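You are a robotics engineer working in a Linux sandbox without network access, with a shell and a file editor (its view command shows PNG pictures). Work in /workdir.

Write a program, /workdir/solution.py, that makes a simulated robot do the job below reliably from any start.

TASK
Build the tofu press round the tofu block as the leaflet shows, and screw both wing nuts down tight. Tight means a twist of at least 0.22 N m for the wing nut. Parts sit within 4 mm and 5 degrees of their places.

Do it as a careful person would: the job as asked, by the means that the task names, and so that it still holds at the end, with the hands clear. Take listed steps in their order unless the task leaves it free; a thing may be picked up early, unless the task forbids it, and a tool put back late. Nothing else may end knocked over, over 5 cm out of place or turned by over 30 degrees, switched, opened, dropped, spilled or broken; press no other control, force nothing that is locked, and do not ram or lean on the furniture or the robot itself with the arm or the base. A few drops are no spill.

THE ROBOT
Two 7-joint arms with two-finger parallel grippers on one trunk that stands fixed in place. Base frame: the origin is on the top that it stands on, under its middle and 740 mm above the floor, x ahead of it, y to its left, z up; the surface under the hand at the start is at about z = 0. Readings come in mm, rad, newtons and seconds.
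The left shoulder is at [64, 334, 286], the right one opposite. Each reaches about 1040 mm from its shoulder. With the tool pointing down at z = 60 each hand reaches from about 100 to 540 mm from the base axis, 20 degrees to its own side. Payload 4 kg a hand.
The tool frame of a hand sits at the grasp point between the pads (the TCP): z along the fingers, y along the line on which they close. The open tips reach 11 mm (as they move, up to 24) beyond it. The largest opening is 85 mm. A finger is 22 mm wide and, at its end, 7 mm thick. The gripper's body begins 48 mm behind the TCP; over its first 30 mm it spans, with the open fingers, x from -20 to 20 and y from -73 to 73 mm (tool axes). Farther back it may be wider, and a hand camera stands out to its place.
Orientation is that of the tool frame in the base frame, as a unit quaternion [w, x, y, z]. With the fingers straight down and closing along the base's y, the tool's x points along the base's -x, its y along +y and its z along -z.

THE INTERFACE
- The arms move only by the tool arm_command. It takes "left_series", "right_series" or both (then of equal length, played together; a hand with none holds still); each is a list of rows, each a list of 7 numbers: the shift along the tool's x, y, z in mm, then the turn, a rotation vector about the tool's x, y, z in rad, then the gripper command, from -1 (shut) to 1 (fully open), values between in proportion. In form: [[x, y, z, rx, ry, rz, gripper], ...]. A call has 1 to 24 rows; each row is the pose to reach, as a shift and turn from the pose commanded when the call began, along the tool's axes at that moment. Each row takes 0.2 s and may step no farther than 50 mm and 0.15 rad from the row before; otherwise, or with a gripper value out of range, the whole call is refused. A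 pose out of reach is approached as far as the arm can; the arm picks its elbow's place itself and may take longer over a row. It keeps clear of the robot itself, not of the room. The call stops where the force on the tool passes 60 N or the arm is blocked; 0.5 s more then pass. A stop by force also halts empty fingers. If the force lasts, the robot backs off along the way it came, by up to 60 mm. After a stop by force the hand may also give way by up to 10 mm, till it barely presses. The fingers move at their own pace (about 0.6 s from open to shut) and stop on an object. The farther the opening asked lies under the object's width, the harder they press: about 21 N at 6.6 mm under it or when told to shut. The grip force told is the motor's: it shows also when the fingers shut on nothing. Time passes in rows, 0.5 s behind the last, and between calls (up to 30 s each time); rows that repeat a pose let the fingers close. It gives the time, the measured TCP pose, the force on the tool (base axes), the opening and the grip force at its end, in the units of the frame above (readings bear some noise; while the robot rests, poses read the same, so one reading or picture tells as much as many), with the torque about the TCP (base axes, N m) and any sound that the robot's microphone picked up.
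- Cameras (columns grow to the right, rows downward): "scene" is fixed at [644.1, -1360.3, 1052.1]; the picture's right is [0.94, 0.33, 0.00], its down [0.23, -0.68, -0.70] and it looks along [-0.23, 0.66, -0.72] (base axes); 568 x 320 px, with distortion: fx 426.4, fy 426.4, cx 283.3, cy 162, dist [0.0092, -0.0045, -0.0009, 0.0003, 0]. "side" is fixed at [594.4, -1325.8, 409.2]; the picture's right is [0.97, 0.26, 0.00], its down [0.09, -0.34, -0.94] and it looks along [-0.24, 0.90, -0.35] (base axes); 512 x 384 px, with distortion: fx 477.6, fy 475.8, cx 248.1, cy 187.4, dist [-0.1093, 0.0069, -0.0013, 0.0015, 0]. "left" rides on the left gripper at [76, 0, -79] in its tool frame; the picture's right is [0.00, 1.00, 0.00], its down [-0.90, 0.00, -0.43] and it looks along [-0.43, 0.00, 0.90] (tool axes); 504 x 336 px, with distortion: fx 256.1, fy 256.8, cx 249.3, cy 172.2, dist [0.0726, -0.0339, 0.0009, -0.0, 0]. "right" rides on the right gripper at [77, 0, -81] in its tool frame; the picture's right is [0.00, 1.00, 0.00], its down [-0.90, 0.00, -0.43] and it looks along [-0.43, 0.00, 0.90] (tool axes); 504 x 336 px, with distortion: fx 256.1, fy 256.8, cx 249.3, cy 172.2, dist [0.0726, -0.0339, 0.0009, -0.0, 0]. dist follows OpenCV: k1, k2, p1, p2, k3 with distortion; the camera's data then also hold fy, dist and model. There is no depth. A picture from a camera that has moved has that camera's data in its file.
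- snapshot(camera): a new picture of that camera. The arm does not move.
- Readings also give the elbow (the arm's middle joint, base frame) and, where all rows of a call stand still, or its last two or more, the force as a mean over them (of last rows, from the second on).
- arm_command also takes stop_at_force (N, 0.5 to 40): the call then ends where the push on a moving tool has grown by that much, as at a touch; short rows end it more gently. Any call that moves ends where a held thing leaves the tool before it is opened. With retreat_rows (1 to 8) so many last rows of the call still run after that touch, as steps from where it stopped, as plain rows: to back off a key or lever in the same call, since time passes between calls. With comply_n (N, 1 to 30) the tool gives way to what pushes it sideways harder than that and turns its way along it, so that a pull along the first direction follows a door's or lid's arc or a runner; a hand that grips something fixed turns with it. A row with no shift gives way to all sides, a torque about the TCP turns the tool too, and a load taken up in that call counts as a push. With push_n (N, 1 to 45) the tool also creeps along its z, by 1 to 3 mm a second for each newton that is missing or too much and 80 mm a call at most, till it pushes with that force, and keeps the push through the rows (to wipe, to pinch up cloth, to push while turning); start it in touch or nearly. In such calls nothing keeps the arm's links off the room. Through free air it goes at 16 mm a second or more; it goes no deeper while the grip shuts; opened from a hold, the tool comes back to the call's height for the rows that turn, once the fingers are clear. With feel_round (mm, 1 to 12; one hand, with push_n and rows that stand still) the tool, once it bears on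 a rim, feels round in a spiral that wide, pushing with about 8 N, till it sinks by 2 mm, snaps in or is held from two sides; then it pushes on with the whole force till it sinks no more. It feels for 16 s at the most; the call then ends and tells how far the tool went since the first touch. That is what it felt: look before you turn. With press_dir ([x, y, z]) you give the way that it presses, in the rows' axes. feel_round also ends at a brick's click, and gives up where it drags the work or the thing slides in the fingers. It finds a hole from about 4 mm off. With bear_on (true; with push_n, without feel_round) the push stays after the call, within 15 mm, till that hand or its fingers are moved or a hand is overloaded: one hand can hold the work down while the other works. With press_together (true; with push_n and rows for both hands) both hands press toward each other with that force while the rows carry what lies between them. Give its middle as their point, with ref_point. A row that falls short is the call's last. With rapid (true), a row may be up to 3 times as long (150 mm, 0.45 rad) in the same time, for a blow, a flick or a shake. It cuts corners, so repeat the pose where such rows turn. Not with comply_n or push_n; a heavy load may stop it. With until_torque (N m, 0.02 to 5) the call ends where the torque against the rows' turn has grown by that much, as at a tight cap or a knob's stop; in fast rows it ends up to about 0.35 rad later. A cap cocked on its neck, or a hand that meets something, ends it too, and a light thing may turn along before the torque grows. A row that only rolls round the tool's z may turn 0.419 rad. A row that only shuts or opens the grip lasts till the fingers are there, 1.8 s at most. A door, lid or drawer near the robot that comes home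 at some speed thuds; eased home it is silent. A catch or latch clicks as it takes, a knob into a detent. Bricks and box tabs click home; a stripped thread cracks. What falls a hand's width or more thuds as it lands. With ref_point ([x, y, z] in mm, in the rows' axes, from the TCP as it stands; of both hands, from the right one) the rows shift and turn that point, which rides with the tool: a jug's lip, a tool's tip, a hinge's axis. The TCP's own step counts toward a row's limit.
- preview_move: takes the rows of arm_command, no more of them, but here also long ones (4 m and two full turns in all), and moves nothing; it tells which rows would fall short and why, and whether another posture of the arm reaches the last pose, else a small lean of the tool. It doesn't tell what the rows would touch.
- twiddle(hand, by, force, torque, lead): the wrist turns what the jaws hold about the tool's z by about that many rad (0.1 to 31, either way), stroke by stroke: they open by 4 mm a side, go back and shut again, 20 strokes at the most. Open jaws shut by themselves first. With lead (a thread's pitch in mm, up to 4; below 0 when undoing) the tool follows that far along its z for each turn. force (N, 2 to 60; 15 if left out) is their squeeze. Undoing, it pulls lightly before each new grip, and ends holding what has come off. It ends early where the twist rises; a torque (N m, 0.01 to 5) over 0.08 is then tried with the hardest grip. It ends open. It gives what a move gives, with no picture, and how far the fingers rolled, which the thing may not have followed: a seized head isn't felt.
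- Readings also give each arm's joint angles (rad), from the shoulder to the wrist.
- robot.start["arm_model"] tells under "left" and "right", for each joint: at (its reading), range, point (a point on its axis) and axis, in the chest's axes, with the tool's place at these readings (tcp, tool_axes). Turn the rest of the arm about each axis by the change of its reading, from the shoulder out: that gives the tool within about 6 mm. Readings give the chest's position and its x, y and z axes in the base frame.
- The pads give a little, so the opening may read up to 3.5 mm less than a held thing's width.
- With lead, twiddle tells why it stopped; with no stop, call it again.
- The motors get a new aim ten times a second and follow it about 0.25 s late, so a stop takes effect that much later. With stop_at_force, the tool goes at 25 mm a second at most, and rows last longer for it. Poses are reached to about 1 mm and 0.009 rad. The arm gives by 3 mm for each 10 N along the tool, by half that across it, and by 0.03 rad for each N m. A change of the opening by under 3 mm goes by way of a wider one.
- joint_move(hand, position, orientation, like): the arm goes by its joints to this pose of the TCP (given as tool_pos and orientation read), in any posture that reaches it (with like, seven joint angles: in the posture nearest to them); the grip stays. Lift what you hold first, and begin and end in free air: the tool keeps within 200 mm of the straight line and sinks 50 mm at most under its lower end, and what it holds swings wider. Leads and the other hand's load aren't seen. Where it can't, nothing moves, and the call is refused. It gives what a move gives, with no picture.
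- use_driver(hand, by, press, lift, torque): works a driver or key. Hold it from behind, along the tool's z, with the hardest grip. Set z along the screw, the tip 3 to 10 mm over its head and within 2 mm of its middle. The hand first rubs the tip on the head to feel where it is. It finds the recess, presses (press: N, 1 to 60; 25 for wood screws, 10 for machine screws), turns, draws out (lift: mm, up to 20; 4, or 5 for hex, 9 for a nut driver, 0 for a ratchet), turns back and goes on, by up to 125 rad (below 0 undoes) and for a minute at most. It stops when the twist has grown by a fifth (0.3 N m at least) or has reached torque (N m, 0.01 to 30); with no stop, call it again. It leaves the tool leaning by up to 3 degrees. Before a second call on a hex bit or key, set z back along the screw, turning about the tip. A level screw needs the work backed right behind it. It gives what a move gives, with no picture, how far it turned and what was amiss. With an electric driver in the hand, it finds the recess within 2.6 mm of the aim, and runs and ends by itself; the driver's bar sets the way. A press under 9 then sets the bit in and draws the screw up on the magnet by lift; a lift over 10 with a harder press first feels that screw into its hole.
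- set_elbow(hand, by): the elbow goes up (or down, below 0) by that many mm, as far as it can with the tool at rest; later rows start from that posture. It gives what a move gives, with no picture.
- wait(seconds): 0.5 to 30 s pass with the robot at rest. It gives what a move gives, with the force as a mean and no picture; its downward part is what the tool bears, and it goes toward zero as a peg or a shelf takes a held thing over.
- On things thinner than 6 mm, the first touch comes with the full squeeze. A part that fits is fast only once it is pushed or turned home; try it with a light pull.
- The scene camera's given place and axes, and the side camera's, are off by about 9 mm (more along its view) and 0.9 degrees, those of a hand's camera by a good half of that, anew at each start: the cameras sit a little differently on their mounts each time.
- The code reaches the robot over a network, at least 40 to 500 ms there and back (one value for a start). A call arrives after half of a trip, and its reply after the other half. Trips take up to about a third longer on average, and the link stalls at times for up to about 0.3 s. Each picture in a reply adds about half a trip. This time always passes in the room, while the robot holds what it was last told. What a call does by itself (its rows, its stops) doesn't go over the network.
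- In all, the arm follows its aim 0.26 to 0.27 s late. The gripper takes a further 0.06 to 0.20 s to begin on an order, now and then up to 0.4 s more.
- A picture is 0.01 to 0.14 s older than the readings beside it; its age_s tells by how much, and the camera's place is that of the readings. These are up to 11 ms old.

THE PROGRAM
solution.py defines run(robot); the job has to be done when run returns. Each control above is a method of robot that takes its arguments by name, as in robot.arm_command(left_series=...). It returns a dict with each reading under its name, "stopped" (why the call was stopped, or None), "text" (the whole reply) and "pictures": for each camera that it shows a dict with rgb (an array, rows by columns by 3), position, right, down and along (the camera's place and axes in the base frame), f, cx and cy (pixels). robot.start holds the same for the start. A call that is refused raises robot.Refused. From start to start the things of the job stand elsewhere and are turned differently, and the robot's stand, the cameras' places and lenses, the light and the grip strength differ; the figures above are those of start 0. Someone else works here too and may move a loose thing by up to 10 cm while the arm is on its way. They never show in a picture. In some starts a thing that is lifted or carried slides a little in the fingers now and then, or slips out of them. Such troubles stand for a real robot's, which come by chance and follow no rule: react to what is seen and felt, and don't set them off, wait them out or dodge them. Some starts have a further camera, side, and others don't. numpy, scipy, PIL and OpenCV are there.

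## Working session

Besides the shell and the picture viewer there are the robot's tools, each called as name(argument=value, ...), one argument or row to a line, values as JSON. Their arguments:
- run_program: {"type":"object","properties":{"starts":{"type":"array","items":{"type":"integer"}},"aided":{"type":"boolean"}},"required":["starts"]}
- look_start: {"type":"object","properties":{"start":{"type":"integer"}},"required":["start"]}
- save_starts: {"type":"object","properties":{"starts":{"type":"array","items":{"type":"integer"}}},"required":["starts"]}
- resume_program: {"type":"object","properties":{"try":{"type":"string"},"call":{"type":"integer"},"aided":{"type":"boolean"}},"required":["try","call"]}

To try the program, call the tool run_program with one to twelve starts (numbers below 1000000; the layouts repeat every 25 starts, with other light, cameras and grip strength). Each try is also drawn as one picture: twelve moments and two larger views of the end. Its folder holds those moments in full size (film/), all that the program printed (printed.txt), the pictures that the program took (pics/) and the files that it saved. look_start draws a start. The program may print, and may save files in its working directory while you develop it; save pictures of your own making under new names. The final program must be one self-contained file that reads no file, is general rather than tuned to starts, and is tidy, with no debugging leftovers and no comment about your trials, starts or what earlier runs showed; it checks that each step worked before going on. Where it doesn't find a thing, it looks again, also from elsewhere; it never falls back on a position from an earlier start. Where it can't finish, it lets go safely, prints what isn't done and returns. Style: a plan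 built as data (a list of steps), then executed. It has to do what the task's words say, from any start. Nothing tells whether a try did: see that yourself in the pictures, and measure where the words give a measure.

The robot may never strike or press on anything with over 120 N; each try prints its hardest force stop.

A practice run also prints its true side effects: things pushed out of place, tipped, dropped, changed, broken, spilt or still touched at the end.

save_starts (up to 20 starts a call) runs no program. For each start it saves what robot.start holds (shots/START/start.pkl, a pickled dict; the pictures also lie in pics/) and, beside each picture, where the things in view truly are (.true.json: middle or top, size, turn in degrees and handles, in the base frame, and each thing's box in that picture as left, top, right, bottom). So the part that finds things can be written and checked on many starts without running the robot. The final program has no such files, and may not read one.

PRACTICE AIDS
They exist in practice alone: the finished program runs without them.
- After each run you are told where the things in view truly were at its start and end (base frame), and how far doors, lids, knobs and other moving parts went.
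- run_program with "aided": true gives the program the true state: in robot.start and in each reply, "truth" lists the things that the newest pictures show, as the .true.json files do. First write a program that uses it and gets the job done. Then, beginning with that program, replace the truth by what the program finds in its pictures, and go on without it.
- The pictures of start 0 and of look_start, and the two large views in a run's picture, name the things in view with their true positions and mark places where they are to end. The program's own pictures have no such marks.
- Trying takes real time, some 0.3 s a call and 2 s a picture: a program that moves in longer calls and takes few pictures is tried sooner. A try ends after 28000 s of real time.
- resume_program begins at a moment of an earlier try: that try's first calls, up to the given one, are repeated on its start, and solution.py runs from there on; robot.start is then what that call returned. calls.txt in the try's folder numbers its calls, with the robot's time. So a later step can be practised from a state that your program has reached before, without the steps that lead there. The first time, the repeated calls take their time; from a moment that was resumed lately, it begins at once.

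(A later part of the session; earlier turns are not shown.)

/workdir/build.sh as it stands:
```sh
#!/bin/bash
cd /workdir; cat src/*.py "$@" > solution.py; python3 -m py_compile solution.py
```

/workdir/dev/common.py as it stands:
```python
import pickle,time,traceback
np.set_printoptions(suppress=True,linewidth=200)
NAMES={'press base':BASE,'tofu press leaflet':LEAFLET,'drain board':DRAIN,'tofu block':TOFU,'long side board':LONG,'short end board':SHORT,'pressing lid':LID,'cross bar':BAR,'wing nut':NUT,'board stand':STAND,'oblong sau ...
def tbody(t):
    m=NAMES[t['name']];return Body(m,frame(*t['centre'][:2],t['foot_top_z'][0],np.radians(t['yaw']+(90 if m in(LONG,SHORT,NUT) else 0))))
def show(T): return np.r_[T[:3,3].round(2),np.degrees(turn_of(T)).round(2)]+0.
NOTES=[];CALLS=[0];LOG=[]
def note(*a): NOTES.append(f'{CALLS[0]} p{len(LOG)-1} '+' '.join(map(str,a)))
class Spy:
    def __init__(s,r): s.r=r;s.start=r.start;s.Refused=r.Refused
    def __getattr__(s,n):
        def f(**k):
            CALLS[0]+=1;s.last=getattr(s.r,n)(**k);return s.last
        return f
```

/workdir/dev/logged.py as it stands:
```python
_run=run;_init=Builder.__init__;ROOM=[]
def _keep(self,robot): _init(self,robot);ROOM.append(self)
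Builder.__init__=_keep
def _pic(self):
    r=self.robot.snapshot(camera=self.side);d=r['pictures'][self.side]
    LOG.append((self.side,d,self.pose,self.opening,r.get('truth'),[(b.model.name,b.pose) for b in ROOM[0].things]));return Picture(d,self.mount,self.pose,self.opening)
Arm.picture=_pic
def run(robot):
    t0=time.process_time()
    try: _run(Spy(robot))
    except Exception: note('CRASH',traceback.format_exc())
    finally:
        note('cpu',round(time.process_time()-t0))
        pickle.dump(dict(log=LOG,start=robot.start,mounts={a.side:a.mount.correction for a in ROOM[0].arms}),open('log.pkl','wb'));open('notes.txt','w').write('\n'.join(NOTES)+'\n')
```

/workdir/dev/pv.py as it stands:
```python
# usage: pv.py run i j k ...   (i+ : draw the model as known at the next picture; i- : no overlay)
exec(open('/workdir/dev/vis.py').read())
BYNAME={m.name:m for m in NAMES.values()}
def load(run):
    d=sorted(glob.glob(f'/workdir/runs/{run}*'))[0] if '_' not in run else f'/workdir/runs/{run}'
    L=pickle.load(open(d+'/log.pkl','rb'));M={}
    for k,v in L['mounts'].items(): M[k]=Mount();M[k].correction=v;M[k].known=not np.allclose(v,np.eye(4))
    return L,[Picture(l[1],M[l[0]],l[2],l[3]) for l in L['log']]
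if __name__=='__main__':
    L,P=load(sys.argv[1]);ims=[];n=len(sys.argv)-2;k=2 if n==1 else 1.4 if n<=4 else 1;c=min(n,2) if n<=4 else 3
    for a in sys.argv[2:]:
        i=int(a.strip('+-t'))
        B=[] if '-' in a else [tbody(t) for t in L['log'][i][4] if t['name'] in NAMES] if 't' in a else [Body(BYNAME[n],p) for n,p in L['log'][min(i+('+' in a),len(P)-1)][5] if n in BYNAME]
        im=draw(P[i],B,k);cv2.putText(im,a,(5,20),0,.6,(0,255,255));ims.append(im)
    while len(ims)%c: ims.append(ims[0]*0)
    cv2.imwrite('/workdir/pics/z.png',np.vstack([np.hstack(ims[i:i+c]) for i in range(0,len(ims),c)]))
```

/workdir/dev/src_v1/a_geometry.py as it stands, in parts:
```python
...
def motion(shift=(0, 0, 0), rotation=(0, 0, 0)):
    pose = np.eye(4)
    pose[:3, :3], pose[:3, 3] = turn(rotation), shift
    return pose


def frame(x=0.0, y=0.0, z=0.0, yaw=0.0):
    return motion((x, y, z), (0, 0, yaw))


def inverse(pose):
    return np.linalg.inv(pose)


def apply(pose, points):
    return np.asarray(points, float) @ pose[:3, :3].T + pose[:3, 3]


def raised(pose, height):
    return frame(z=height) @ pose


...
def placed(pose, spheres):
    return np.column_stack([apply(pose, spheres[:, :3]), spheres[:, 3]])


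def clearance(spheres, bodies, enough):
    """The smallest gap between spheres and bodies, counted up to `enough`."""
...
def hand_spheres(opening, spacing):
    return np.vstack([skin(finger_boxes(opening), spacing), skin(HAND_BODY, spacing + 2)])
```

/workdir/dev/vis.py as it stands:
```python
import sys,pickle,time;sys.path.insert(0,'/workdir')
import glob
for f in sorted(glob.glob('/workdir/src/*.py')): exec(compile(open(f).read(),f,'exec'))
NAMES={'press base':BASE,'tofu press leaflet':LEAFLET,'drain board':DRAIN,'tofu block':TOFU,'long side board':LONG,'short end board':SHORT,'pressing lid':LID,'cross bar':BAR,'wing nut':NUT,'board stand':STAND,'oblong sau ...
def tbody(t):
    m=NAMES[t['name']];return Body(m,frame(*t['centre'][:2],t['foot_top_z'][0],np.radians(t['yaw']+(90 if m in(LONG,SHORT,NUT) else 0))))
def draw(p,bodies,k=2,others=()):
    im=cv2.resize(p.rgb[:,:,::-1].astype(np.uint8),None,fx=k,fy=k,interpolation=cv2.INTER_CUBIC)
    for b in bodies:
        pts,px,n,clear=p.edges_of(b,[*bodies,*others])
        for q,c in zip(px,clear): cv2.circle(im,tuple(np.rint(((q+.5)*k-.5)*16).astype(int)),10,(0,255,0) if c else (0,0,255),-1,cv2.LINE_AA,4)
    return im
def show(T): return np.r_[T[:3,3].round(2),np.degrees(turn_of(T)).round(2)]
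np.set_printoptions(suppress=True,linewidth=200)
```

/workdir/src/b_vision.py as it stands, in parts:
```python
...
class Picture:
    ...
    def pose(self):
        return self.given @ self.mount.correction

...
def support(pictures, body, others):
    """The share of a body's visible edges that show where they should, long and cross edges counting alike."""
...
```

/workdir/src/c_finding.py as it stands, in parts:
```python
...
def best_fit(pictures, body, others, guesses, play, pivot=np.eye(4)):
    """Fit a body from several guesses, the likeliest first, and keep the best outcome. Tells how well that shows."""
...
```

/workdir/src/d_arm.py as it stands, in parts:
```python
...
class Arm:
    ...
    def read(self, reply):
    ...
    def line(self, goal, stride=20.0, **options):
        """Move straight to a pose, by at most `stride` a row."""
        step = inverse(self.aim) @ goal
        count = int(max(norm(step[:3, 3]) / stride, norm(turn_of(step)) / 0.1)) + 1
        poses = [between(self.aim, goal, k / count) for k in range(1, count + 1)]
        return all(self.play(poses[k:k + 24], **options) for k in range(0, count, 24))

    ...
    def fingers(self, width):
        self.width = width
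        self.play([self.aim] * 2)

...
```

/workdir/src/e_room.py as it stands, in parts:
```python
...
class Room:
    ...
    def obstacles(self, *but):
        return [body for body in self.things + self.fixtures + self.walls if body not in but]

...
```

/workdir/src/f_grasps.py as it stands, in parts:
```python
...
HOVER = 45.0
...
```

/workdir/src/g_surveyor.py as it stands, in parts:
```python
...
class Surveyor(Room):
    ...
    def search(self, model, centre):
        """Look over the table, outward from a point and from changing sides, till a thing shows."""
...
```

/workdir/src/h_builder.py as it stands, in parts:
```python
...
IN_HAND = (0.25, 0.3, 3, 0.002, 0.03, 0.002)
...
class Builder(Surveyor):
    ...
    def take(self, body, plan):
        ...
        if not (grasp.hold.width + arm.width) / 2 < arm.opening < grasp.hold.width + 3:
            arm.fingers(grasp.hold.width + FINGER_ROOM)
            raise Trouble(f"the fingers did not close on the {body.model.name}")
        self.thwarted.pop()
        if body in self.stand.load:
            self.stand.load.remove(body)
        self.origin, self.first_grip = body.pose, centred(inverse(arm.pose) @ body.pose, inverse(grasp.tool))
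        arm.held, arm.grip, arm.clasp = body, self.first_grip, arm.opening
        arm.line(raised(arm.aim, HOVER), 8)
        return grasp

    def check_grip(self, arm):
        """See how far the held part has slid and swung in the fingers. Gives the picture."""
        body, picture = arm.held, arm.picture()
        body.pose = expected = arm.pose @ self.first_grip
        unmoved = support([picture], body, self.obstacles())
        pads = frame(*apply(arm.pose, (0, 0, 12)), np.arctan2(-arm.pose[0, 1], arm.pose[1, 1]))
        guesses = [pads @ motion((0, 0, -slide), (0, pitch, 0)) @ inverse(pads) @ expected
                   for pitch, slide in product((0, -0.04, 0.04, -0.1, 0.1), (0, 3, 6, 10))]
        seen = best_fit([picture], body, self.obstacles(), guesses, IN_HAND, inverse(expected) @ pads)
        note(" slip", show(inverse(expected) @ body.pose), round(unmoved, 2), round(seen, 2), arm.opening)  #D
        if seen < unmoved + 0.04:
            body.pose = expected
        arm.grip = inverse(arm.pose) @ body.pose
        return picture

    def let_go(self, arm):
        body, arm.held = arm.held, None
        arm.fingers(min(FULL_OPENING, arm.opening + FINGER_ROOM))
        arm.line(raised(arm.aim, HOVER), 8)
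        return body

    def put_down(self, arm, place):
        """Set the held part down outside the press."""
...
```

```bash
cd /workdir && cp -r src dev/src_v2 && cat runs/022_start100/notes.txt | grep -v stroke | cut -c1-200; ls runs/022_start100
```

```text
0 p-1 find the parts
13 p3  found press base [ 372.98 -256.36    0.      0.      0.    134.64] [(0.82, 1.0)]
13 p3  found board stand [ 501.66 -471.15    0.      0.      0.    -56.25] [(0.5, 0.52), (0.5, 0.43), (0.5, 0.89), (0.5, 0.45)]
13 p3  found leaflet [468.4    1.15   0.     0.     0.   -45.65] [(1.22, 0.85), (0.86, 0.18)]
13 p3  wall 640.0
13 p3  wall 400.0
13 p3  wall 717.2797438742009
21 p7  mount right [ 3.8   7.46 13.17 -0.15  0.07 -0.32] [ 367.95 -269.25    0.      0.      0.    -44.98] 0.9838143953233469
21 p7  found cross bar [ 239.13 -148.91    0.      0.      0.     48.89] [(0.91, 1.0), (0.72, 0.54), (0.66, 0.59)]
21 p7  found pressing lid [ 234.08 -399.81    0.      0.      0.     45.9 ] [(0.67, 0.57), (0.52, 0.88)]
21 p7  found tofu block None [(0.49, 0.54), (0.38, 0.3), (0.38, 0.23)]
23 p8  found tofu block None [(0.3, 0.39), (0.3, 0.28)]
25 p9  found tofu block None [(0.31, 0.0)]
27 p10  found tofu block None []
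30 p11  found tofu block None [(0.49, 0.44)]
33 p12  found tofu block None [(0.35, 0.29), (0.32, 0.2)]
38 p13  found tofu block None [(0.36, 0.14), (0.31, 0.0)]
43 p14  found tofu block None []
45 p15  found tofu block None [(0.31, 0.0)]
48 p16  found tofu block None [(0.4, 0.73), (0.36, 0.33), (0.32, 0.27)]
50 p17  found tofu block None [(0.49, 0.44)]
52 p18  found tofu block None []
55 p19  found tofu block None [(0.49, 0.47)]
58 p20  found tofu block None [(0.36, 0.28), (0.34, 0.25), (0.31, 0.21)]
63 p21  found tofu block None [(0.35, 0.06), (0.33, 0.52)]
68 p22  found tofu block [ 688.   -701.32    0.      0.      0.     30.7 ] [(0.52, 0.96), (0.43, 0.18)]
68 p22  found drain board [204.31 -39.93   0.     0.     0.    50.11] [(0.89, 0.97)]
68 p22  found saucer [ 617.95 -607.25    0.      0.      0.     42.  ] [(0.74, 0.9)]
68 p22  found wing nut [ 247.21 -494.97    0.      0.      0.    136.57] [(0.89, 0.91), (0.87, 0.96), (0.62, 0.38)]
68 p22  found wing nut [ 132.04 -151.35    0.      0.      0.     78.1 ] [(0.89, 0.91), (0.62, 0.38)]
68 p22 set the drain board on the dowels
72 p23   recognise drain board [-0.02 -0.19  0.    0.    0.    0.01] [(0.94, 0.99)]
72 p23  grasp right 2.9 0 57
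77 p24  near [0.1  0.17 0.01] 0.98
79 p24  shut 57.2 [-1.3  0.   0.4]
84 p25  slip [ 0.14 -0.03  0.76  0.02  0.03 -0.16] 0.75 1.0 57.2
84 p25   follow press base [-0.13  0.03 -0.02] 1.0
89 p25   peck [ 0.29 -0.19  0.63 -0.09 -0.06 -0.08] [-0.4 -0.6  0.5]  the force
95 p26   follow press base [ 0.1  -0.04  0.  ] 1.0
95 p26  set [ 0.32 -0.15 -0.18] 1.0
95 p26 lay the tofu on the drain board
99 p27   recognise tofu block [0.23 0.15 0.   0.   0.   0.25] [(0.94, 0.97)]
99 p27  grasp right 0.6 7 52
104 p28  near [ 0.15  0.11 -0.09] 0.96
106 p28  shut 51.8 [-0.4 -0.5 -1.1]
112 p29  slip [-0.28  0.32  0.51 -0.01 -0.03 -0.02] 0.63 0.87 51.8
112 p29   follow press base [-0.3   0.01  0.07] 1.0
116 p29   peck [-0.18  0.29  0.41  0.07 -0.18 -0.2 ] [ 0.1  0.1 -1.1]  the force
122 p30   follow press base [ 0.17 -0.07 -0.07] 1.0
122 p30  set [-0.34 -0.02 -0.1 ] 0.95
122 p30 stand the far long board in its groove
126 p31   follow board stand [-0.26  0.03 -0.03] 0.96
126 p31   recognise long side board False []
126 p31  grasp right 2.2 0 12
131 p32  near [-0.01 -0.08 -0.08] 0.93
133 p32  shut 11.9 [0.4 0.3 0.6]
138 p33  slip [ 0.98 -0.05 -0.41  0.   -0.71 -0.02] 0.88 0.97 11.9
138 p33   follow press base [-0.05  0.12 -0.03] 0.96
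140 p33   in [ 1.57  0.41  0.78  0.05 -0.1  -0.01] [ 0.1  0.9 -2.1] 
141 p33   pushed [ 1.41  0.45 -0.38  0.23 -0.52 -0.01] [-1.7  1.1  4.6] 
147 p34   follow press base [0.32 0.04 0.03] 0.9
147 p34  set [ 0.36 -0.26 -0.09] 0.96
147 p34 stand the near long board in its groove
151 p35   follow board stand [ 0.3  -0.03  0.05] 0.95
151 p35   recognise long side board False []
151 p35  grasp right 2.2 0 12
156 p36  near [-0.05 -0.07 -0.16] 0.94
158 p36  shut 12.0 [0.2 0.3 0.9]
163 p37  slip [-0.39 -0.12  0.59  0.02  0.07 -0.02] 0.71 0.83 12.0
163 p37   follow press base [-0.33  0.17  0.11] 0.86
165 p37   in [ 0.68 -0.53  0.6   0.08  0.17 -0.26] [-2.   1.2  0.6] 
166 p37   pushed [ 0.7  -0.37  0.26  0.06 -0.08 -0.16] [-2.5  1.6  5. ] 
172 p38   follow press base [ 0.38 -0.01 -0.06] 0.91
172 p38  set [0.38 0.19 0.  ] 0.98
172 p38 slot the first short board over them
176 p39   follow board stand [-0.12 -0.26  0.01] 0.97
176 p39   recognise short end board False []
176 p39  grasp right 4.2 15 12
181 p40  near [0.48 0.04 0.24] 0.87
183 p40  shut 11.8 [ 0.  -0.7 -0.2]
188 p41  slip [ 0.58 -0.25  0.49 -0.04 -0.76 -0.04] 0.89 0.95 11.8
188 p41   follow press base [-0.1   0.35 -0.09] 0.91
193 p41   peck [ 0.58  0.37  1.12  0.05 -0.31 -0.04] [-0.6 -0.1  1.6] : the forc
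199 p42   follow press base [ 0.06 -0.32  0.  ] 0.87
199 p42  set [-0.61  0.01  0.09] 0.98
199 p42 slot the second short board over them
203 p43   follow board stand [ 0.2  -0.02 -0.12] 0.91
203 p43   recognise short end board False []
203 p43  grasp right 4.2 15 12
208 p44  near [0.19 0.   0.19] 0.51
208 p44 TROUBLE the short end board has been moved
209 p44 slot the second short board over them
213 p45   follow board stand [-0.47  0.07  0.09] 0.97
213 p45   recognise short end board False []
213 p45  grasp right 4.3 15 12
218 p46  near [0.01 0.27 0.23] 0.73
220 p46  shut 12.2 [1.  0.9 0.4]
225 p47  slip [-0.56  0.28 -0.81  0.    0.41  0.07] 0.62 0.88 12.0
225 p47   follow press base [-0.03 -0.4   0.02] 0.81
229 p47   peck [-0.64 -0.34 34.57 -0.07  0.1   0.21] [-0.1  0.2  1. ]  the force
232 p47   peck [ 0.22  0.13 34.68 -0.3   0.09  0.03] [ 0.2 -1.6  0.3]  the force
235 p47   peck [-1.1   0.3  34.27  0.2   0.12  0.09] [-0.3  0.1  0.7]  the force
238 p47   peck [-0.6   0.29 34.55  0.1   0.17  0.08] [-0.2  0.1  0.7]  the force
242 p47   peck [-1.17  0.07  0.52  0.14  0.27  0.09] [1.1 0.9 1.5] : the forc
248 p48   follow press base [-0.4   0.02  0.04] 0.79
248 p48  set [-0.5   0.59 -0.16] 0.92
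248 p48 lay the lid on the tofu
262 p52  mount left [  1.66  -3.46 -12.25  -0.01  -0.01   0.2 ] [ 367.57 -268.94    0.      0.      0.    -45.  ] 0.8162928070712463
265 p53   recognise pressing lid [0.08 0.8  0.   0.   0.   0.06] [(0.91, 0.96)]
265 p53  grasp left 1.2 15 22
270 p54  near [ 0.02  0.09 -0.07] 0.92
272 p54  shut 22.0 [1.  0.5 0.1]
277 p55  slip [ 0.08  0.02  0.91 -0.01  0.   -0.01] 0.83 0.98 22.0
277 p55   follow press base [-0.24  0.41 -0.16] 0.93
282 p55   peck [-0.62 -0.04  0.92  0.08  0.05  0.19] [0.7 0.4 0.3] the force 
287 p56   follow press base [ 0.18 -0.42  0.22] 0.93
287 p56  set [-0.24 -0.36 -0.02] 0.87
287 p56 slide the cross bar over the rods
290 p57   recognise cross bar [ 0.25  0.53  0.    0.    0.   -0.03] [(0.93, 1.0), (0.75, 0.4), (0.66, 0.41)]
290 p57  grasp left 1.8 22 30
291 p57 TROUBLE the left arm has no free way
292 p57 slide the cross bar over the rods
296 p58   recognise cross bar [0.08 0.07 0.   0.   0.   0.01] [(0.93, 1.0), (0.75, 0.51), (0.71, 0.38)]
296 p58  grasp left 1.8 22 30
297 p58 TROUBLE the left arm has no free way
298 p58 slide the cross bar over the rods
306 p59   recognise cross bar [-0.15 -0.5   0.    0.    0.    0.02] [(0.74, 1.0), (0.62, 0.69), (0.55, 0.59)]
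306 p59  grasp right 2.1 30 30
311 p60  near [ 0.08  0.2  -0.06] 1.0
313 p60  shut 30.1 [0.4 0.7 1.4]
317 p61  slip [ 0.27 -0.59 -1.48 -0.01 -0.77 -0.26] 0.26 0.98 30.1
317 p61   follow press base [0.91 0.5  0.38] 0.97
321 p61   peck [-0.43  0.27 30.82 -0.33 -0.04 -0.08] [-1.3  1.   0.3]  the force
324 p61   peck [ 2.1   1.2  30.71 -0.29 -0.14 -0.09] [-0.7  1.   1.6]  the force
327 p61   peck [-2.07 -0.39 31.44 -0.25  0.11  0.01] [-0.7  0.4 -0.8]  the force
330 p61   peck [-0.08  2.56 30.31 -0.29 -0.14 -0.09] [-0.1  0.5 -0.2]  the force
333 p61   peck [-0.69 -1.89 27.68 -0.1   0.41  0.08] [-0.5 -1.   0.1]  the force
336 p61   peck [-1.82  0.93 30.31 -0.16 -0.09 -0.02] [-0.2  0.3  1.1]  the force
339 p61   peck [ 0.99 -0.68 30.03 -0.1   0.05 -0.03] [-0.7 -0.5  0.2]  the force
342 p62  slip [ 0.16 -0.05 -2.95  0.   -0.29  0.04] 0.15 1.0 30.1
342 p62   follow press base [ 0.29 -0.55 -0.46] 0.94
347 p62   peck [-0.36  0.79  0.1   0.01  0.04 -0.15] [ 0.2 -0.5 -0.2]  the force
351 p63   follow press base [-0.6   0.01  0.11] 0.87
351 p63  set [ 0.76  0.77 -0.33] 0.98
351 p63 put the first wing nut on its rod
354 p64   recognise wing nut [0.14 0.05 0.   0.   0.   0.16] [(0.93, 1.0)]
354 p64  grasp right 0.5 7 46
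359 p65  near [-0.12 -0.01 -0.43] 0.94
361 p65  shut 45.7 [-0.5 -1.1 -0.4]
365 p66  slip [ 0.25  0.3   0.1   0.   -0.93  0.01] 0.89 0.94 45.7
365 p66   follow press base [-0.05  0.37 -0.02] 0.88
369 p66   peck [-0.09 -0.26  0.09  0.13  0.15 -0.13] [ 0.6  1.1 -0.7] : the forc
373 p67   follow press base [-0.02 -0.19  0.09] 0.87
373 p67  set [ 0.09 -0.23 -1.12] 0.95
373 p67 screw the first wing nut down tight
375 p68   follow press base [-0.02  0.05 -0.02] 0.88
375 p68  fork right 0.0 1.080670732974431
448 p68   twists [np.float64(0.01), np.float64(-0.02), np.float64(0.12), np.float64(0.16), np.float64(0.33), np.float64(0.33), np.float64(0.36), np.float64(0.44), np.float64(0.46)] [ 0.  -0.5 -0.8] 23
448 p68  tight after 12 [ 0.   -0.01  0.46]
449 p68   !! stopped in row 4 (right hand): the held thing left the tool; the commanded pose is now the measured one [] [ 0.2  0.8 -0.1]
453 p69   follow press base [ 0.01  0.23 -0.09] 0.85
453 p69  set [ 0.12 -0.24  1.11] 0.95
453 p69 put the second wing nut on its rod
460 p70   recognise wing nut [0.74 0.76 0.   0.   0.   0.01] [(0.97, 1.0)]
460 p70  grasp left 0.0 0 46
465 p71  near [ 0.13 -0.05  0.13] 0.88
467 p71  shut 45.9 [-0.4  1.  -0.5]
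471 p72  slip [ 0.07 -0.44 -1.    0.   -0.26  0.  ] 0.54 0.94 45.9
471 p72   follow press base [-0.25  0.19 -0.1 ] 0.8
475 p72   peck [-0.43  0.23  4.09  0.04 -0.03 -0.09] [0.2 0.  0.2] the force 
478 p72   peck [ 0.56  0.07  1.39  0.04 -0.03 -0.09] [-0.1 -0.2  0.7] the force 
482 p73   follow press base [-0.11 -0.1   0.15] 0.76
482 p73  set [ 0.08 -0.28  0.72] 0.96
482 p73 screw the second wing nut down tight
489 p74   follow press base [ 0.32 -0.17 -0.01] 0.85
489 p74  fork right 0.0 2.621880967113416
564 p74   twists [np.float64(-0.02), np.float64(0.11), np.float64(0.15), np.float64(0.19), np.float64(0.26), np.float64(0.28), np.float64(0.28), np.float64(0.4), np.float64(0.36), np.float64(0.44), np
564 p74  tight after 12 [-0.01 -0.07  0.54]
565 p74   !! stopped in row 3 (right hand): the held thing left the tool; the commanded pose is now the measured one [] [-0.2 -1.5  0. ]
569 p75   follow press base [-0.05 -0.06 -0.06] 0.88
569 p75  set [ 0.24 -0.32  2.21] 1.0
569 p75 take the hands away
572 p75 cpu 82
calls.txt
film
film.png
log.pkl
notes.txt
pics
printed.txt
solution.py
```

View /workdir/runs/022_start100/film.png

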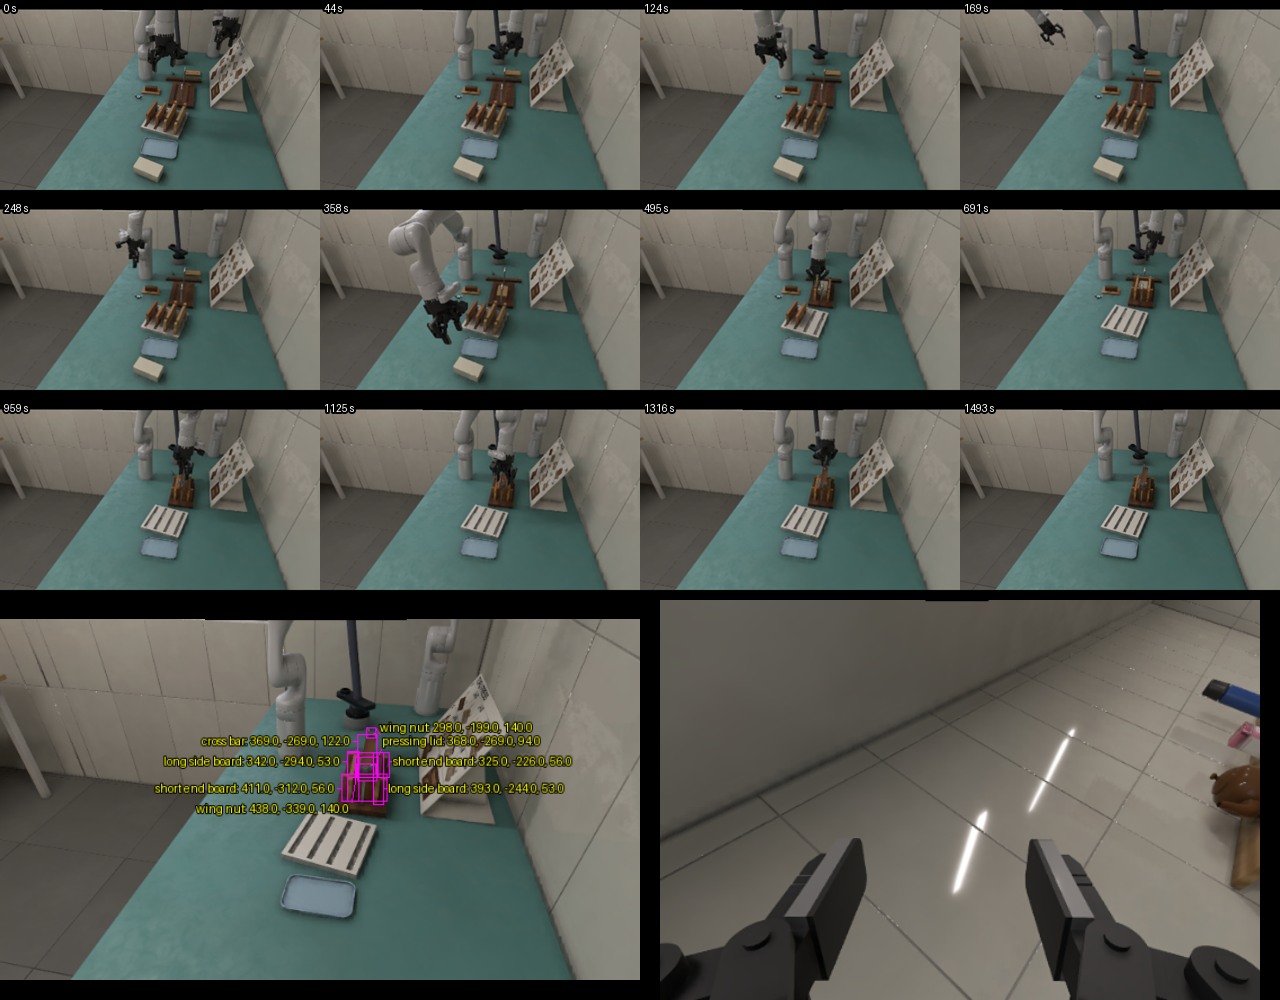

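```bash
cd /workdir && cat > dev/sum.py <<'E'
# compact summary of notes.txt of runs: python3 dev/sum.py 022
import sys,glob,re
for pre in sys.argv[1:]:
  for d in sorted(glob.glob(f'/workdir/runs/{pre}*')):
    try: L=open(d+'/notes.txt').read().split('\n')
    except: print(d,'no notes');continue
    pecks=[];out=[];lo={};none=0
    for l in L:
        w=l.split()
        if len(w)<3: continue
        if re.match(r'\d+ p-?\d+ [a-z]',l) and w[2] not in('cpu','screw','find','take'): pecks.append(0)
        if w[2] in('peck','pushed') and pecks: pecks[-1]+=1
        if 'TROUBLE' in l or 'CRASH' in l or 'Error' in l or '!!' in l or 'false stop' in l or 'early' in l or 'NOTE' in l: out.append(l[:170])
        if w[2] in('near','set','follow','slip'):
            v=float(w[-2] if w[2]=='slip' else w[-1]);lo[w[2]]=min(lo.get(w[2],(9,)),(v,w[1]))
        if w[2]=='slip':
            v=[float(x) for x in re.search(r'\[(.*?)\]',l).group(1).split()]
            if abs(v[2])>2 or abs(v[4])>1.5 or abs(v[0])>1.5: out.append(l[:100])
        if w[2]=='found' and 'None' in l: none+=1
    print(d.split('/')[-1],'pecks',*pecks,'| none',none,'|',*[f'{k} {v[0]}@{v[1]}' for k,v in lo.items()],L[-2])
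    for o in out: print('    ',o)
E
python3 dev/sum.py 022; grep stroke runs/022_start15/notes.txt | head -14; cat runs/022_start100/printed.txt
```

```text
299 p49   stroke [ 0.79  0.77  0.45  1.21 -0.33  1.22 -1.12] [0.6 0.3 0.5] [-0.01  0.    0.04]
304 p49   stroke [ 0.79  0.78  0.46  1.21 -0.34  1.23 -1.11] [ 0.1 -1.2 -0.1] [0.   0.01 0.03]
309 p49   stroke [ 0.78  0.77  0.43  1.21 -0.31  1.22 -1.13] [ 0.   0.4 -0.5] [0.02 0.01 0.01]
314 p49   stroke [ 0.78  0.77  0.44  1.22 -0.32  1.22 -1.13] [-0.1 -0.5 -0.2] [0.   0.02 0.02]
319 p49   stroke [ 0.78  0.77  0.43  1.22 -0.32  1.22 -1.12] [ 1.1  0.2 -0.2] [-0.03 -0.01  0.04]
324 p49   stroke [ 0.78  0.77  0.44  1.22 -0.32  1.22 -1.12] [-1.4  1.  -0.4] [0.03 0.04 0.01]
329 p49   stroke [ 0.78  0.78  0.45  1.22 -0.33  1.22 -1.12] [-0.2 -0.2  0. ] [-0.03 -0.02  0.02]
334 p49   stroke [ 0.78  0.78  0.45  1.22 -0.33  1.22 -1.12] [ 0.5  0.7 -0.3] [ 0.01 -0.02  0.04]
339 p49   stroke [ 0.79  0.78  0.45  1.22 -0.34  1.22 -1.12] [ 0.2  0.2 -0.2] [-0.03  0.02  0.03]
344 p49   stroke [ 0.79  0.78  0.46  1.22 -0.34  1.22 -1.11] [ 0.5 -0.7  0.7] [-0.01 -0.03  0.01]
349 p49   stroke [ 0.78  0.78  0.44  1.22 -0.32  1.21 -1.12] [ 0.   0.1 -0.4] [-0.01  0.    0.05]
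354 p49   stroke [ 0.78  0.78  0.44  1.22 -0.33  1.21 -1.12] [ 0.6 -0.7 -0.2] [ 0.01 -0.04  0.04]
413 p55   stroke [ 0.49  1.14  0.35  0.41 -0.33  1.44 -1.27] [0.  0.3 0.1] [0.   0.03 0.02]
418 p55   stroke [ 0.49  1.13  0.38  0.43 -0.36  1.43 -1.26] [-0.1  2.3  0.3] [0.03 0.01 0.04]
slot the second short board over them: the short end board has been moved
slide the cross bar over the rods: the left arm has no free way
slide the cross bar over the rods: the left arm has no free way
The press is built and both wing nuts are tight.Traceback (most recent call last):
  File "/workdir/dev/sum.py", line 15, in <module>
    v=float(w[-2] if w[2]=='slip' else w[-1]);lo[w[2]]=min(lo.get(w[2],(9,)),(v,w[1]))
ValueError: could not convert string to float: 'dowels'
```

```bash
cd /workdir && sed -i "s/if w\[2\] in('near','set','follow','slip'):/if w[2] in('near','set','follow','slip') and '[' in l:/" dev/sum.py && python3 dev/sum.py 022; python3 dev/pv.py 022_start100 61+ 62+ 44+ 47+
```

```text
022_start100 pecks 1 1 1 1 1 0 5 1 0 0 8 1 2 | none 15 | near 0.51@p44 slip 0.83@p37 follow 0.76@p73 set 0.87@p56 572 p75 cpu 82
     208 p44 TROUBLE the short end board has been moved
     291 p57 TROUBLE the left arm has no free way
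     297 p58 TROUBLE the left arm has no free way
     342 p62  slip [ 0.16 -0.05 -2.95  0.   -0.29  0.04] 0.15 1.0 30.1
     449 p68   !! stopped in row 4 (right hand): the held thing left the tool; the commanded pose is now the measured one [] [ 0.2  0.8 -0.1]
     565 p74   !! stopped in row 3 (right hand): the held thing left the tool; the commanded pose is now the measured one [] [-0.2 -1.5  0. ]
022_start114 pecks 1 1 1 1 1 1 1 1 7 1 | none 0 | near 0.89@p21 slip 0.81@p14 follow 0.79@p52 set 0.87@p53 475 p55 cpu 66
     63 p14  slip [ 0.17  0.1  -2.1   0.   -0.49  0.02] 0.59 0.81 52.1
     166 p30  slip [ 0.64 -0.15  2.32  0.05  0.08  0.01] 0.75 0.94 11.9
     364 p48   !! stopped in row 4 (right hand): the held thing left the tool; the commanded pose is now the measured one [] [ 0.3 -0.4  0.2]
     468 p54   !! stopped in row 3 (right hand): the held thing left the tool; the commanded pose is now the measured one [] [ 0.9  0.8 -0.3]
022_start119 pecks 0 1 1 1 1 3 8 1 1 1 1 | none 2 | near 0.08@p15 slip 0.74@p38 follow 0.63@p39 set 0.87@p44 525 p60 cpu 80
     51 p15 TROUBLE the drain board has been moved
     217 p38  slip [ 3.12  0.1   0.29  0.02 -2.61 -0.01] 0.45 0.74 12.1
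     409 p53   false stop [np.float64(0.06), np.float64(0.01), np.float64(0.0), np.float64(-0.02), np.float64(-0.01)]
     415 p53   !! stopped in row 3 (right hand): the held thing left the tool; the commanded pose is now the measured one [] [-0.6  0.4  0.5]
     518 p59   !! stopped in row 3 (right hand): the held thing left the tool; the commanded pose is now the measured one [] [ 0.5 -0.5 -0.3]
022_start15 pecks 1 1 1 1 2 1 1 1 4 1 | none 1 | near 0.81@p30 slip 0.83@p19 follow 0.82@p35 set 0.87@p40 490 p56 cpu 74
     132 p27  slip [ 1.73 -0.36 -4.54  0.01 -1.94  0.04] 0.46 0.85 12.0
     160 p31  slip [ 1.7   0.14  0.09  0.   -1.35 -0.02] 0.72 0.96 11.9
     223 p39  slip [ 0.06  0.72 -3.19  0.03 -0.59 -0.04] 0.26 0.85 21.9
     248 p43  slip [ 0.49  0.6  -3.72  0.01 -1.18 -0.05] 0.23 0.95 29.8
     275 p47  slip [-1.3   0.06 -0.14  0.    4.44  0.  ] 0.87 0.92 45.7
     371 p49   !! stopped in row 3 (right hand): the held thing left the tool; the commanded pose is now the measured one [] [-1.   1.   0.6]
     483 p55   !! stopped in row 3 (right hand): the held thing left the tool; the commanded pose is now the measured one [] [ 1.7 -0.4  0. ]
022_start18 pecks 2 1 1 1 1 1 1 1 1 1 | none 6 | near 0.61@p25 slip 0.79@p38 follow 0.78@p51 set 0.91@p51 495 p63 cpu 81
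     114 p26  slip [-1.15  0.03  2.02  0.    3.93 -0.06] 0.82 0.86 52.0
     217 p42  slip [ 0.11 -0.32  2.05 -0.02 -0.03  0.  ] 0.77 0.96 12.0
     272 p50  slip [-0.5   0.43  2.73  0.    2.    0.07] 0.53 0.89 30.0
     376 p56   !! stopped in row 3 (right hand): the held thing left the tool; the commanded pose is now the measured one [] [-0.2 -0.8  0.2]
     384 p56   !! stopped in row 4 (right hand): the held thing left the tool; the commanded pose is now the measured one [] [-0.7 -0.1  0.6]
     488 p62   !! stopped in row 4 (right hand): the held thing left the tool; the commanded pose is now the measured one [] [-0.1 -0.6  0.1]
022_start6 pecks 1 1 1 1 1 2 1 1 1 3 | none 4 | near 0.73@p45 slip 0.8@p46 follow 0.7@p42 set 0.89@p23 491 p59 cpu 78
     375 p52   !! stopped in row 3 (right hand): the held thing left the tool; the commanded pose is now the measured one [] [ 0.5 -0.2  0.2]
     484 p58   !! stopped in row 3 (right hand): the held thing left the tool; the commanded pose is now the measured one [] [ 0.5 -0.1  0.4]
```

View /workdir/pics/z.png

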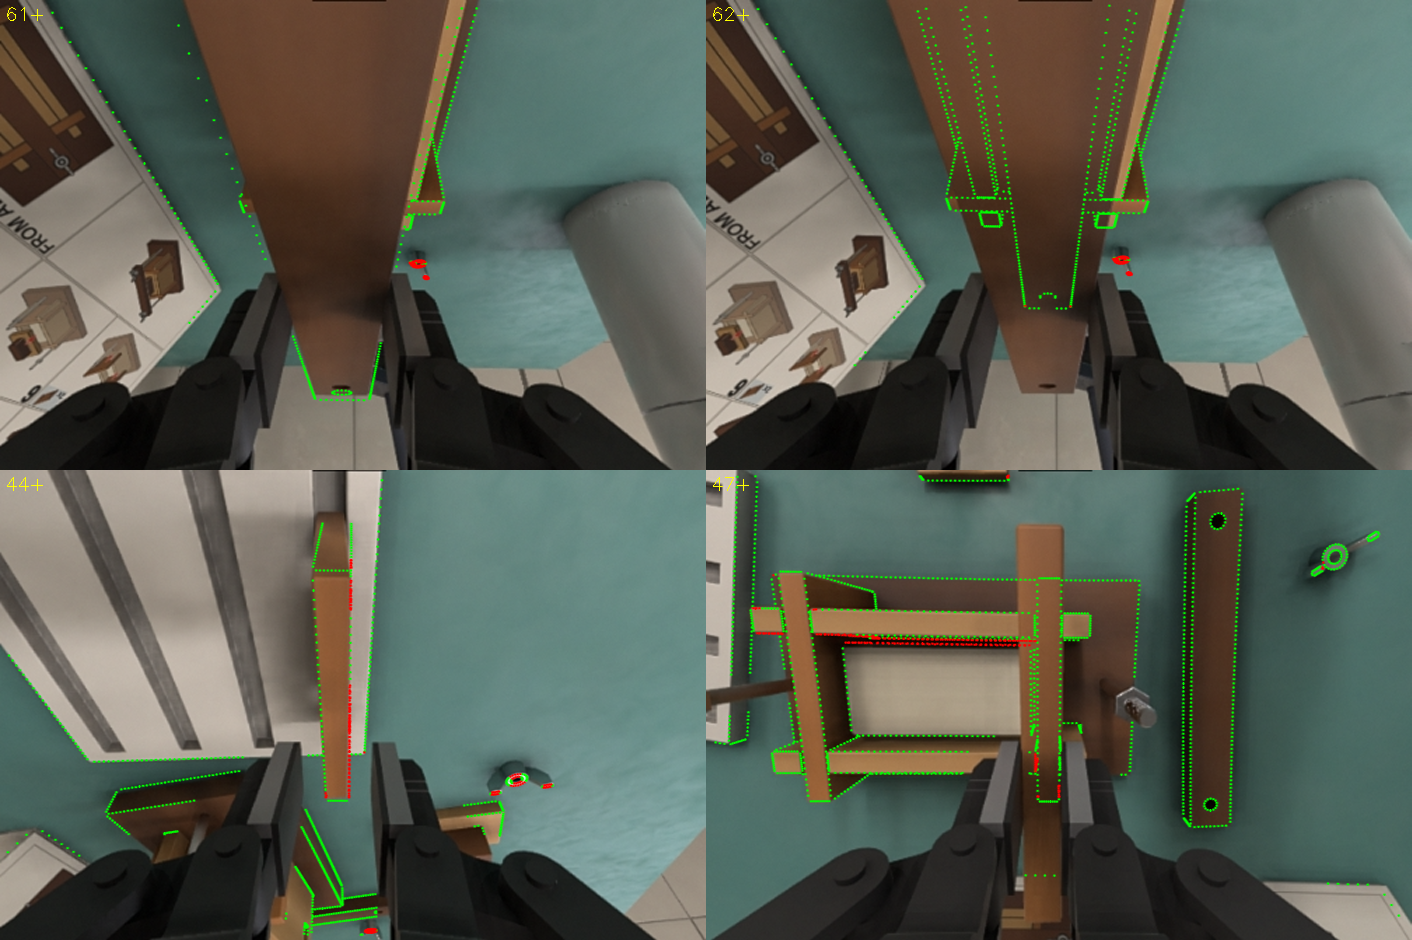

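```bash
cd /workdir && grep -E " p(3[2-9]|40) " runs/022_start119/notes.txt | cut -c1-110; grep -E " p4[4-7] " runs/022_start114/notes.txt | cut -c1-110;  grep -E " p4[5-8] " runs/022_start15/notes.txt | cut -c1-110; python3 dev/pv.py 022_start119 36+ 37+ 38+ 39-
```

```text
168 p32   follow board stand [-0.4   0.32 -0.04] 0.98
168 p32   recognise short end board False []
168 p32  grasp right 4.2 15 12
173 p33  near [ 0.12  0.01 -0.08] 0.96
175 p33  shut 11.8 [-0.2  0.2 -1. ]
180 p34  slip [ 0.35  0.23  1.12  0.03 -0.4   0.  ] 0.51 0.98 11.8
180 p34   follow press base [-0.96  0.12 -0.06] 0.92
184 p34   peck [ 0.56 -0.18 32.81 -0.01  0.22 -0.11] [ 0.7 -0.2  0.8]  the force
187 p34   peck [ 0.96 -0.18 32.91 -0.01  0.22 -0.11] [-0.7 -0.7 -0.9]  the force
191 p34   peck [ 0.16 -0.08  1.91 -0.01  0.22 -0.11] [ 0.3 -0.7  0.4] : the forc
197 p35   follow press base [ 0.19  0.01 -0.08] 0.87
197 p35  set [-0.53  0.03 -0.15] 0.99
197 p35 slot the second short board over them
204 p36   follow board stand [ 0.58 -0.79  0.  ] 0.99
204 p36   recognise short end board False []
204 p36  grasp left 4.2 15 12
209 p37  near [-0.15  0.23  0.09] 0.85
211 p37  shut 12.1 [0.8 0.2 2. ]
217 p38  slip [ 3.12  0.1   0.29  0.02 -2.61 -0.01] 0.45 0.74 12.1
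217 p38   follow press base [ 0.18 -0.81  0.16] 0.76
221 p38   peck [-0.36  0.34 35.78 -0.11 -0.27  0.05] [-1.2 -0.2 -0.3] the force 
224 p38   peck [ 1.17 -0.2  35.77  0.02 -0.28  0.15] [ 0.1  0.5 -0.4] the force 
227 p38   peck [ 0.24 -0.79 35.88  0.   -0.27  0.03] [0.6 0.5 0.5] the force 
230 p38   peck [ 1.24  0.58 36.08 -0.23 -0.27  0.07] [ 0.5 -0.9  0.2] the force 
233 p38   peck [ 0.64 -0.29 35.98  0.   -0.27  0.03] [-0.4  0.3  0.6] the force 
236 p38   peck [ 0.04  0.84 35.98 -0.11 -0.27  0.05] [ 0.2 -0.3  0.6] the force 
239 p38   peck [ 1.48  0.6  36.01  0.02 -0.15  0.15] [-1.  -0.2  0.9] the force 
242 p39  slip [ 0.29  0.2   1.31  0.02 -0.36 -0.02] 0.45 0.77 12.1
242 p39   follow press base [-0.2  -0.21 -0.01] 0.63
247 p39   peck [ 1.   -0.08  1.15 -0.32 -0.22  0.2 ] [0.8 0.5 1. ]  the force
253 p40   follow press base [0.47 0.85 0.01] 0.72
253 p40  set [-1.06  0.23  0.07] 1.0
253 p40 lay the lid on the tofu
249 p44   recognise wing nut [-0.59 -0.13  0.    0.    0.   -0.65] [(0.97, 0.93)]
249 p44  grasp right 0.0 0 46
254 p45  near [ 0.22 -0.35 -0.17] 0.9
256 p45  shut 45.9 [ 0.4 -0.8  0.3]
260 p46  slip [-0.03 -0.26  0.41  0.    0.18  0.01] 0.83 0.95 45.9
260 p46   follow press base [-0.04 -0.23 -0.08] 0.82
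264 p46   peck [-0.05 -0.18  3.22 -0.11  0.09  0.13] [ 0.9 -0.1 -0.3]  the force
267 p46   peck [ 1.05  0.04  4.12 -0.11  0.09  0.13] [ 0.7 -0.7  1.2]  the force
270 p46   peck [-1.49 -0.93  4.72 -0.11  0.09  0.13] [-1.  -0.4  0.3]  the force
273 p46   peck [-0.02  1.47  4.62 -0.11  0.09  0.13] [-0.1  0.5  0.8]  the force
276 p46   peck [-0.06 -0.59  3.72 -0.11  0.09  0.13] [ 1.   0.2 -1.4]  the force
279 p46   peck [-1.35  0.38  5.02 -0.11  0.09  0.13] [-0.9  0.2  0.4]  the force
282 p46   peck [ 1.26 -0.68  0.12  0.    0.07  0.13] [-0.2 -0.2  0.3]  the force
286 p47   follow press base [0.05 0.87 0.17] 0.82
286 p47  set [ 0.36 -0.81 -0.32] 0.88
286 p47 screw the first wing nut down tight
264 p45   recognise wing nut [ 0.18 -0.46  0.    0.    0.    0.13] [(0.94, 0.96)]
264 p45  grasp right 0.5 7 46
269 p46  near [-0.03  0.07 -0.41] 0.98
271 p46  shut 45.7 [-0.4  0.6  0.3]
275 p47  slip [-1.3   0.06 -0.14  0.    4.44  0.  ] 0.87 0.92 45.7
275 p47   follow press base [ 0.16 -0.93 -0.15] 0.87
279 p47   peck [-0.02 -0.88  4.66  0.04 -0.13  0.14] [ 0.2 -0.2  1.4]  the force
282 p47   peck [ 1.59 -0.06  4.86  0.04 -0.13  0.14] [-0.9 -0.4  0.3]  the force
285 p47   peck [-1.8  -0.41  3.66  0.04 -0.13  0.14] [ 0.  -0.8  0.4]  the force
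288 p47   peck [-0.61  1.06  0.96  0.11  0.01 -0.01] [ 1.   0.9 -1.4]  the force
292 p48   follow press base [0.35 0.34 0.3 ] 0.84
292 p48  set [-0.06  0.23  0.35] 0.98
292 p48 screw the first wing nut down tight
```

View /workdir/pics/z.png

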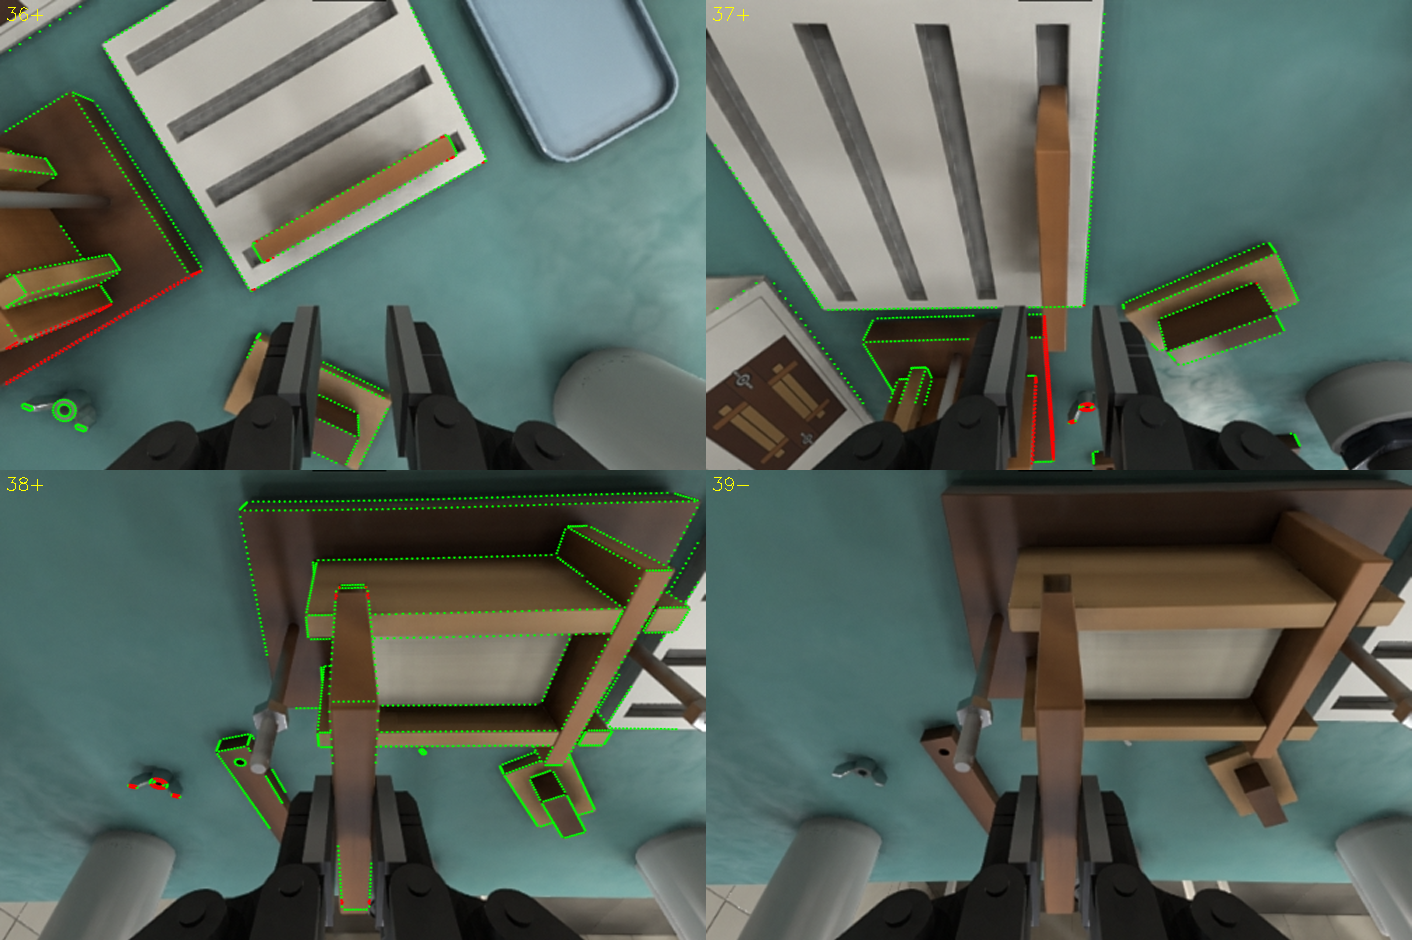

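```bash
cd /workdir && python3 - <<'E'
p='src/h_builder.py';s=open(p).read()
old=s[s.index("    def check_grip"):s.index("    def let_go")]
new='''    def check_grip(self, arm):
        """See, against two backgrounds, how far the held part has slid and swung in the fingers. Gives a picture."""
        body, here, hand = arm.held, arm.aim, hand_spheres(round(arm.opening), 16.0)
        sides = [raised(here @ frame(x), 15) for x in (-8, 8)]
        arm.line(max(sides, key=lambda pose: clearance(placed(pose, hand), self.obstacles(body), 30)))
        aside = arm.picture()
        arm.line(here)
        picture = arm.picture()
        aside.given, aside.tool = picture.given, picture.tool
        body.pose = expected = arm.pose @ self.first_grip
        unmoved = support([aside, picture], body, [])
        pads = frame(*apply(arm.pose, (0, 0, 12)), np.arctan2(-arm.pose[0, 1], arm.pose[1, 1]))
        guesses = [pads @ motion((0, 0, -slide), (0, pitch, 0)) @ inverse(pads) @ expected
                   for pitch, slide in product((0, -0.04, 0.04, -0.1, 0.1), (0, 3, 6, 10))]
        seen = best_fit([aside, picture], body, [], guesses, IN_HAND, inverse(expected) @ pads)
        note(" slip", show(inverse(expected) @ body.pose), round(unmoved, 2), round(seen, 2), arm.opening)  #D
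        if seen < unmoved + 0.04:
            body.pose = expected
        arm.grip = inverse(arm.pose) @ body.pose
        return picture

'''
s=s.replace(old,new)
s=s.replace("""        arm.line(raised(arm.aim, HOVER), 8)
        return grasp
""","""        arm.picture()  #D
        arm.line(raised(arm.aim, HOVER), 8)
        return grasp
""")
open(p,'w').write(s)
p='dev/logged.py';s=open(p).read()
s=s.replace("for b in ROOM[0].things]));return","for b in ROOM[0].things],self.held and (self.held.model.name,ROOM[0].first_grip)));return")
open(p,'w').write(s)
E
./build.sh dev/common.py dev/logged.py
```

```text
(no output)
```

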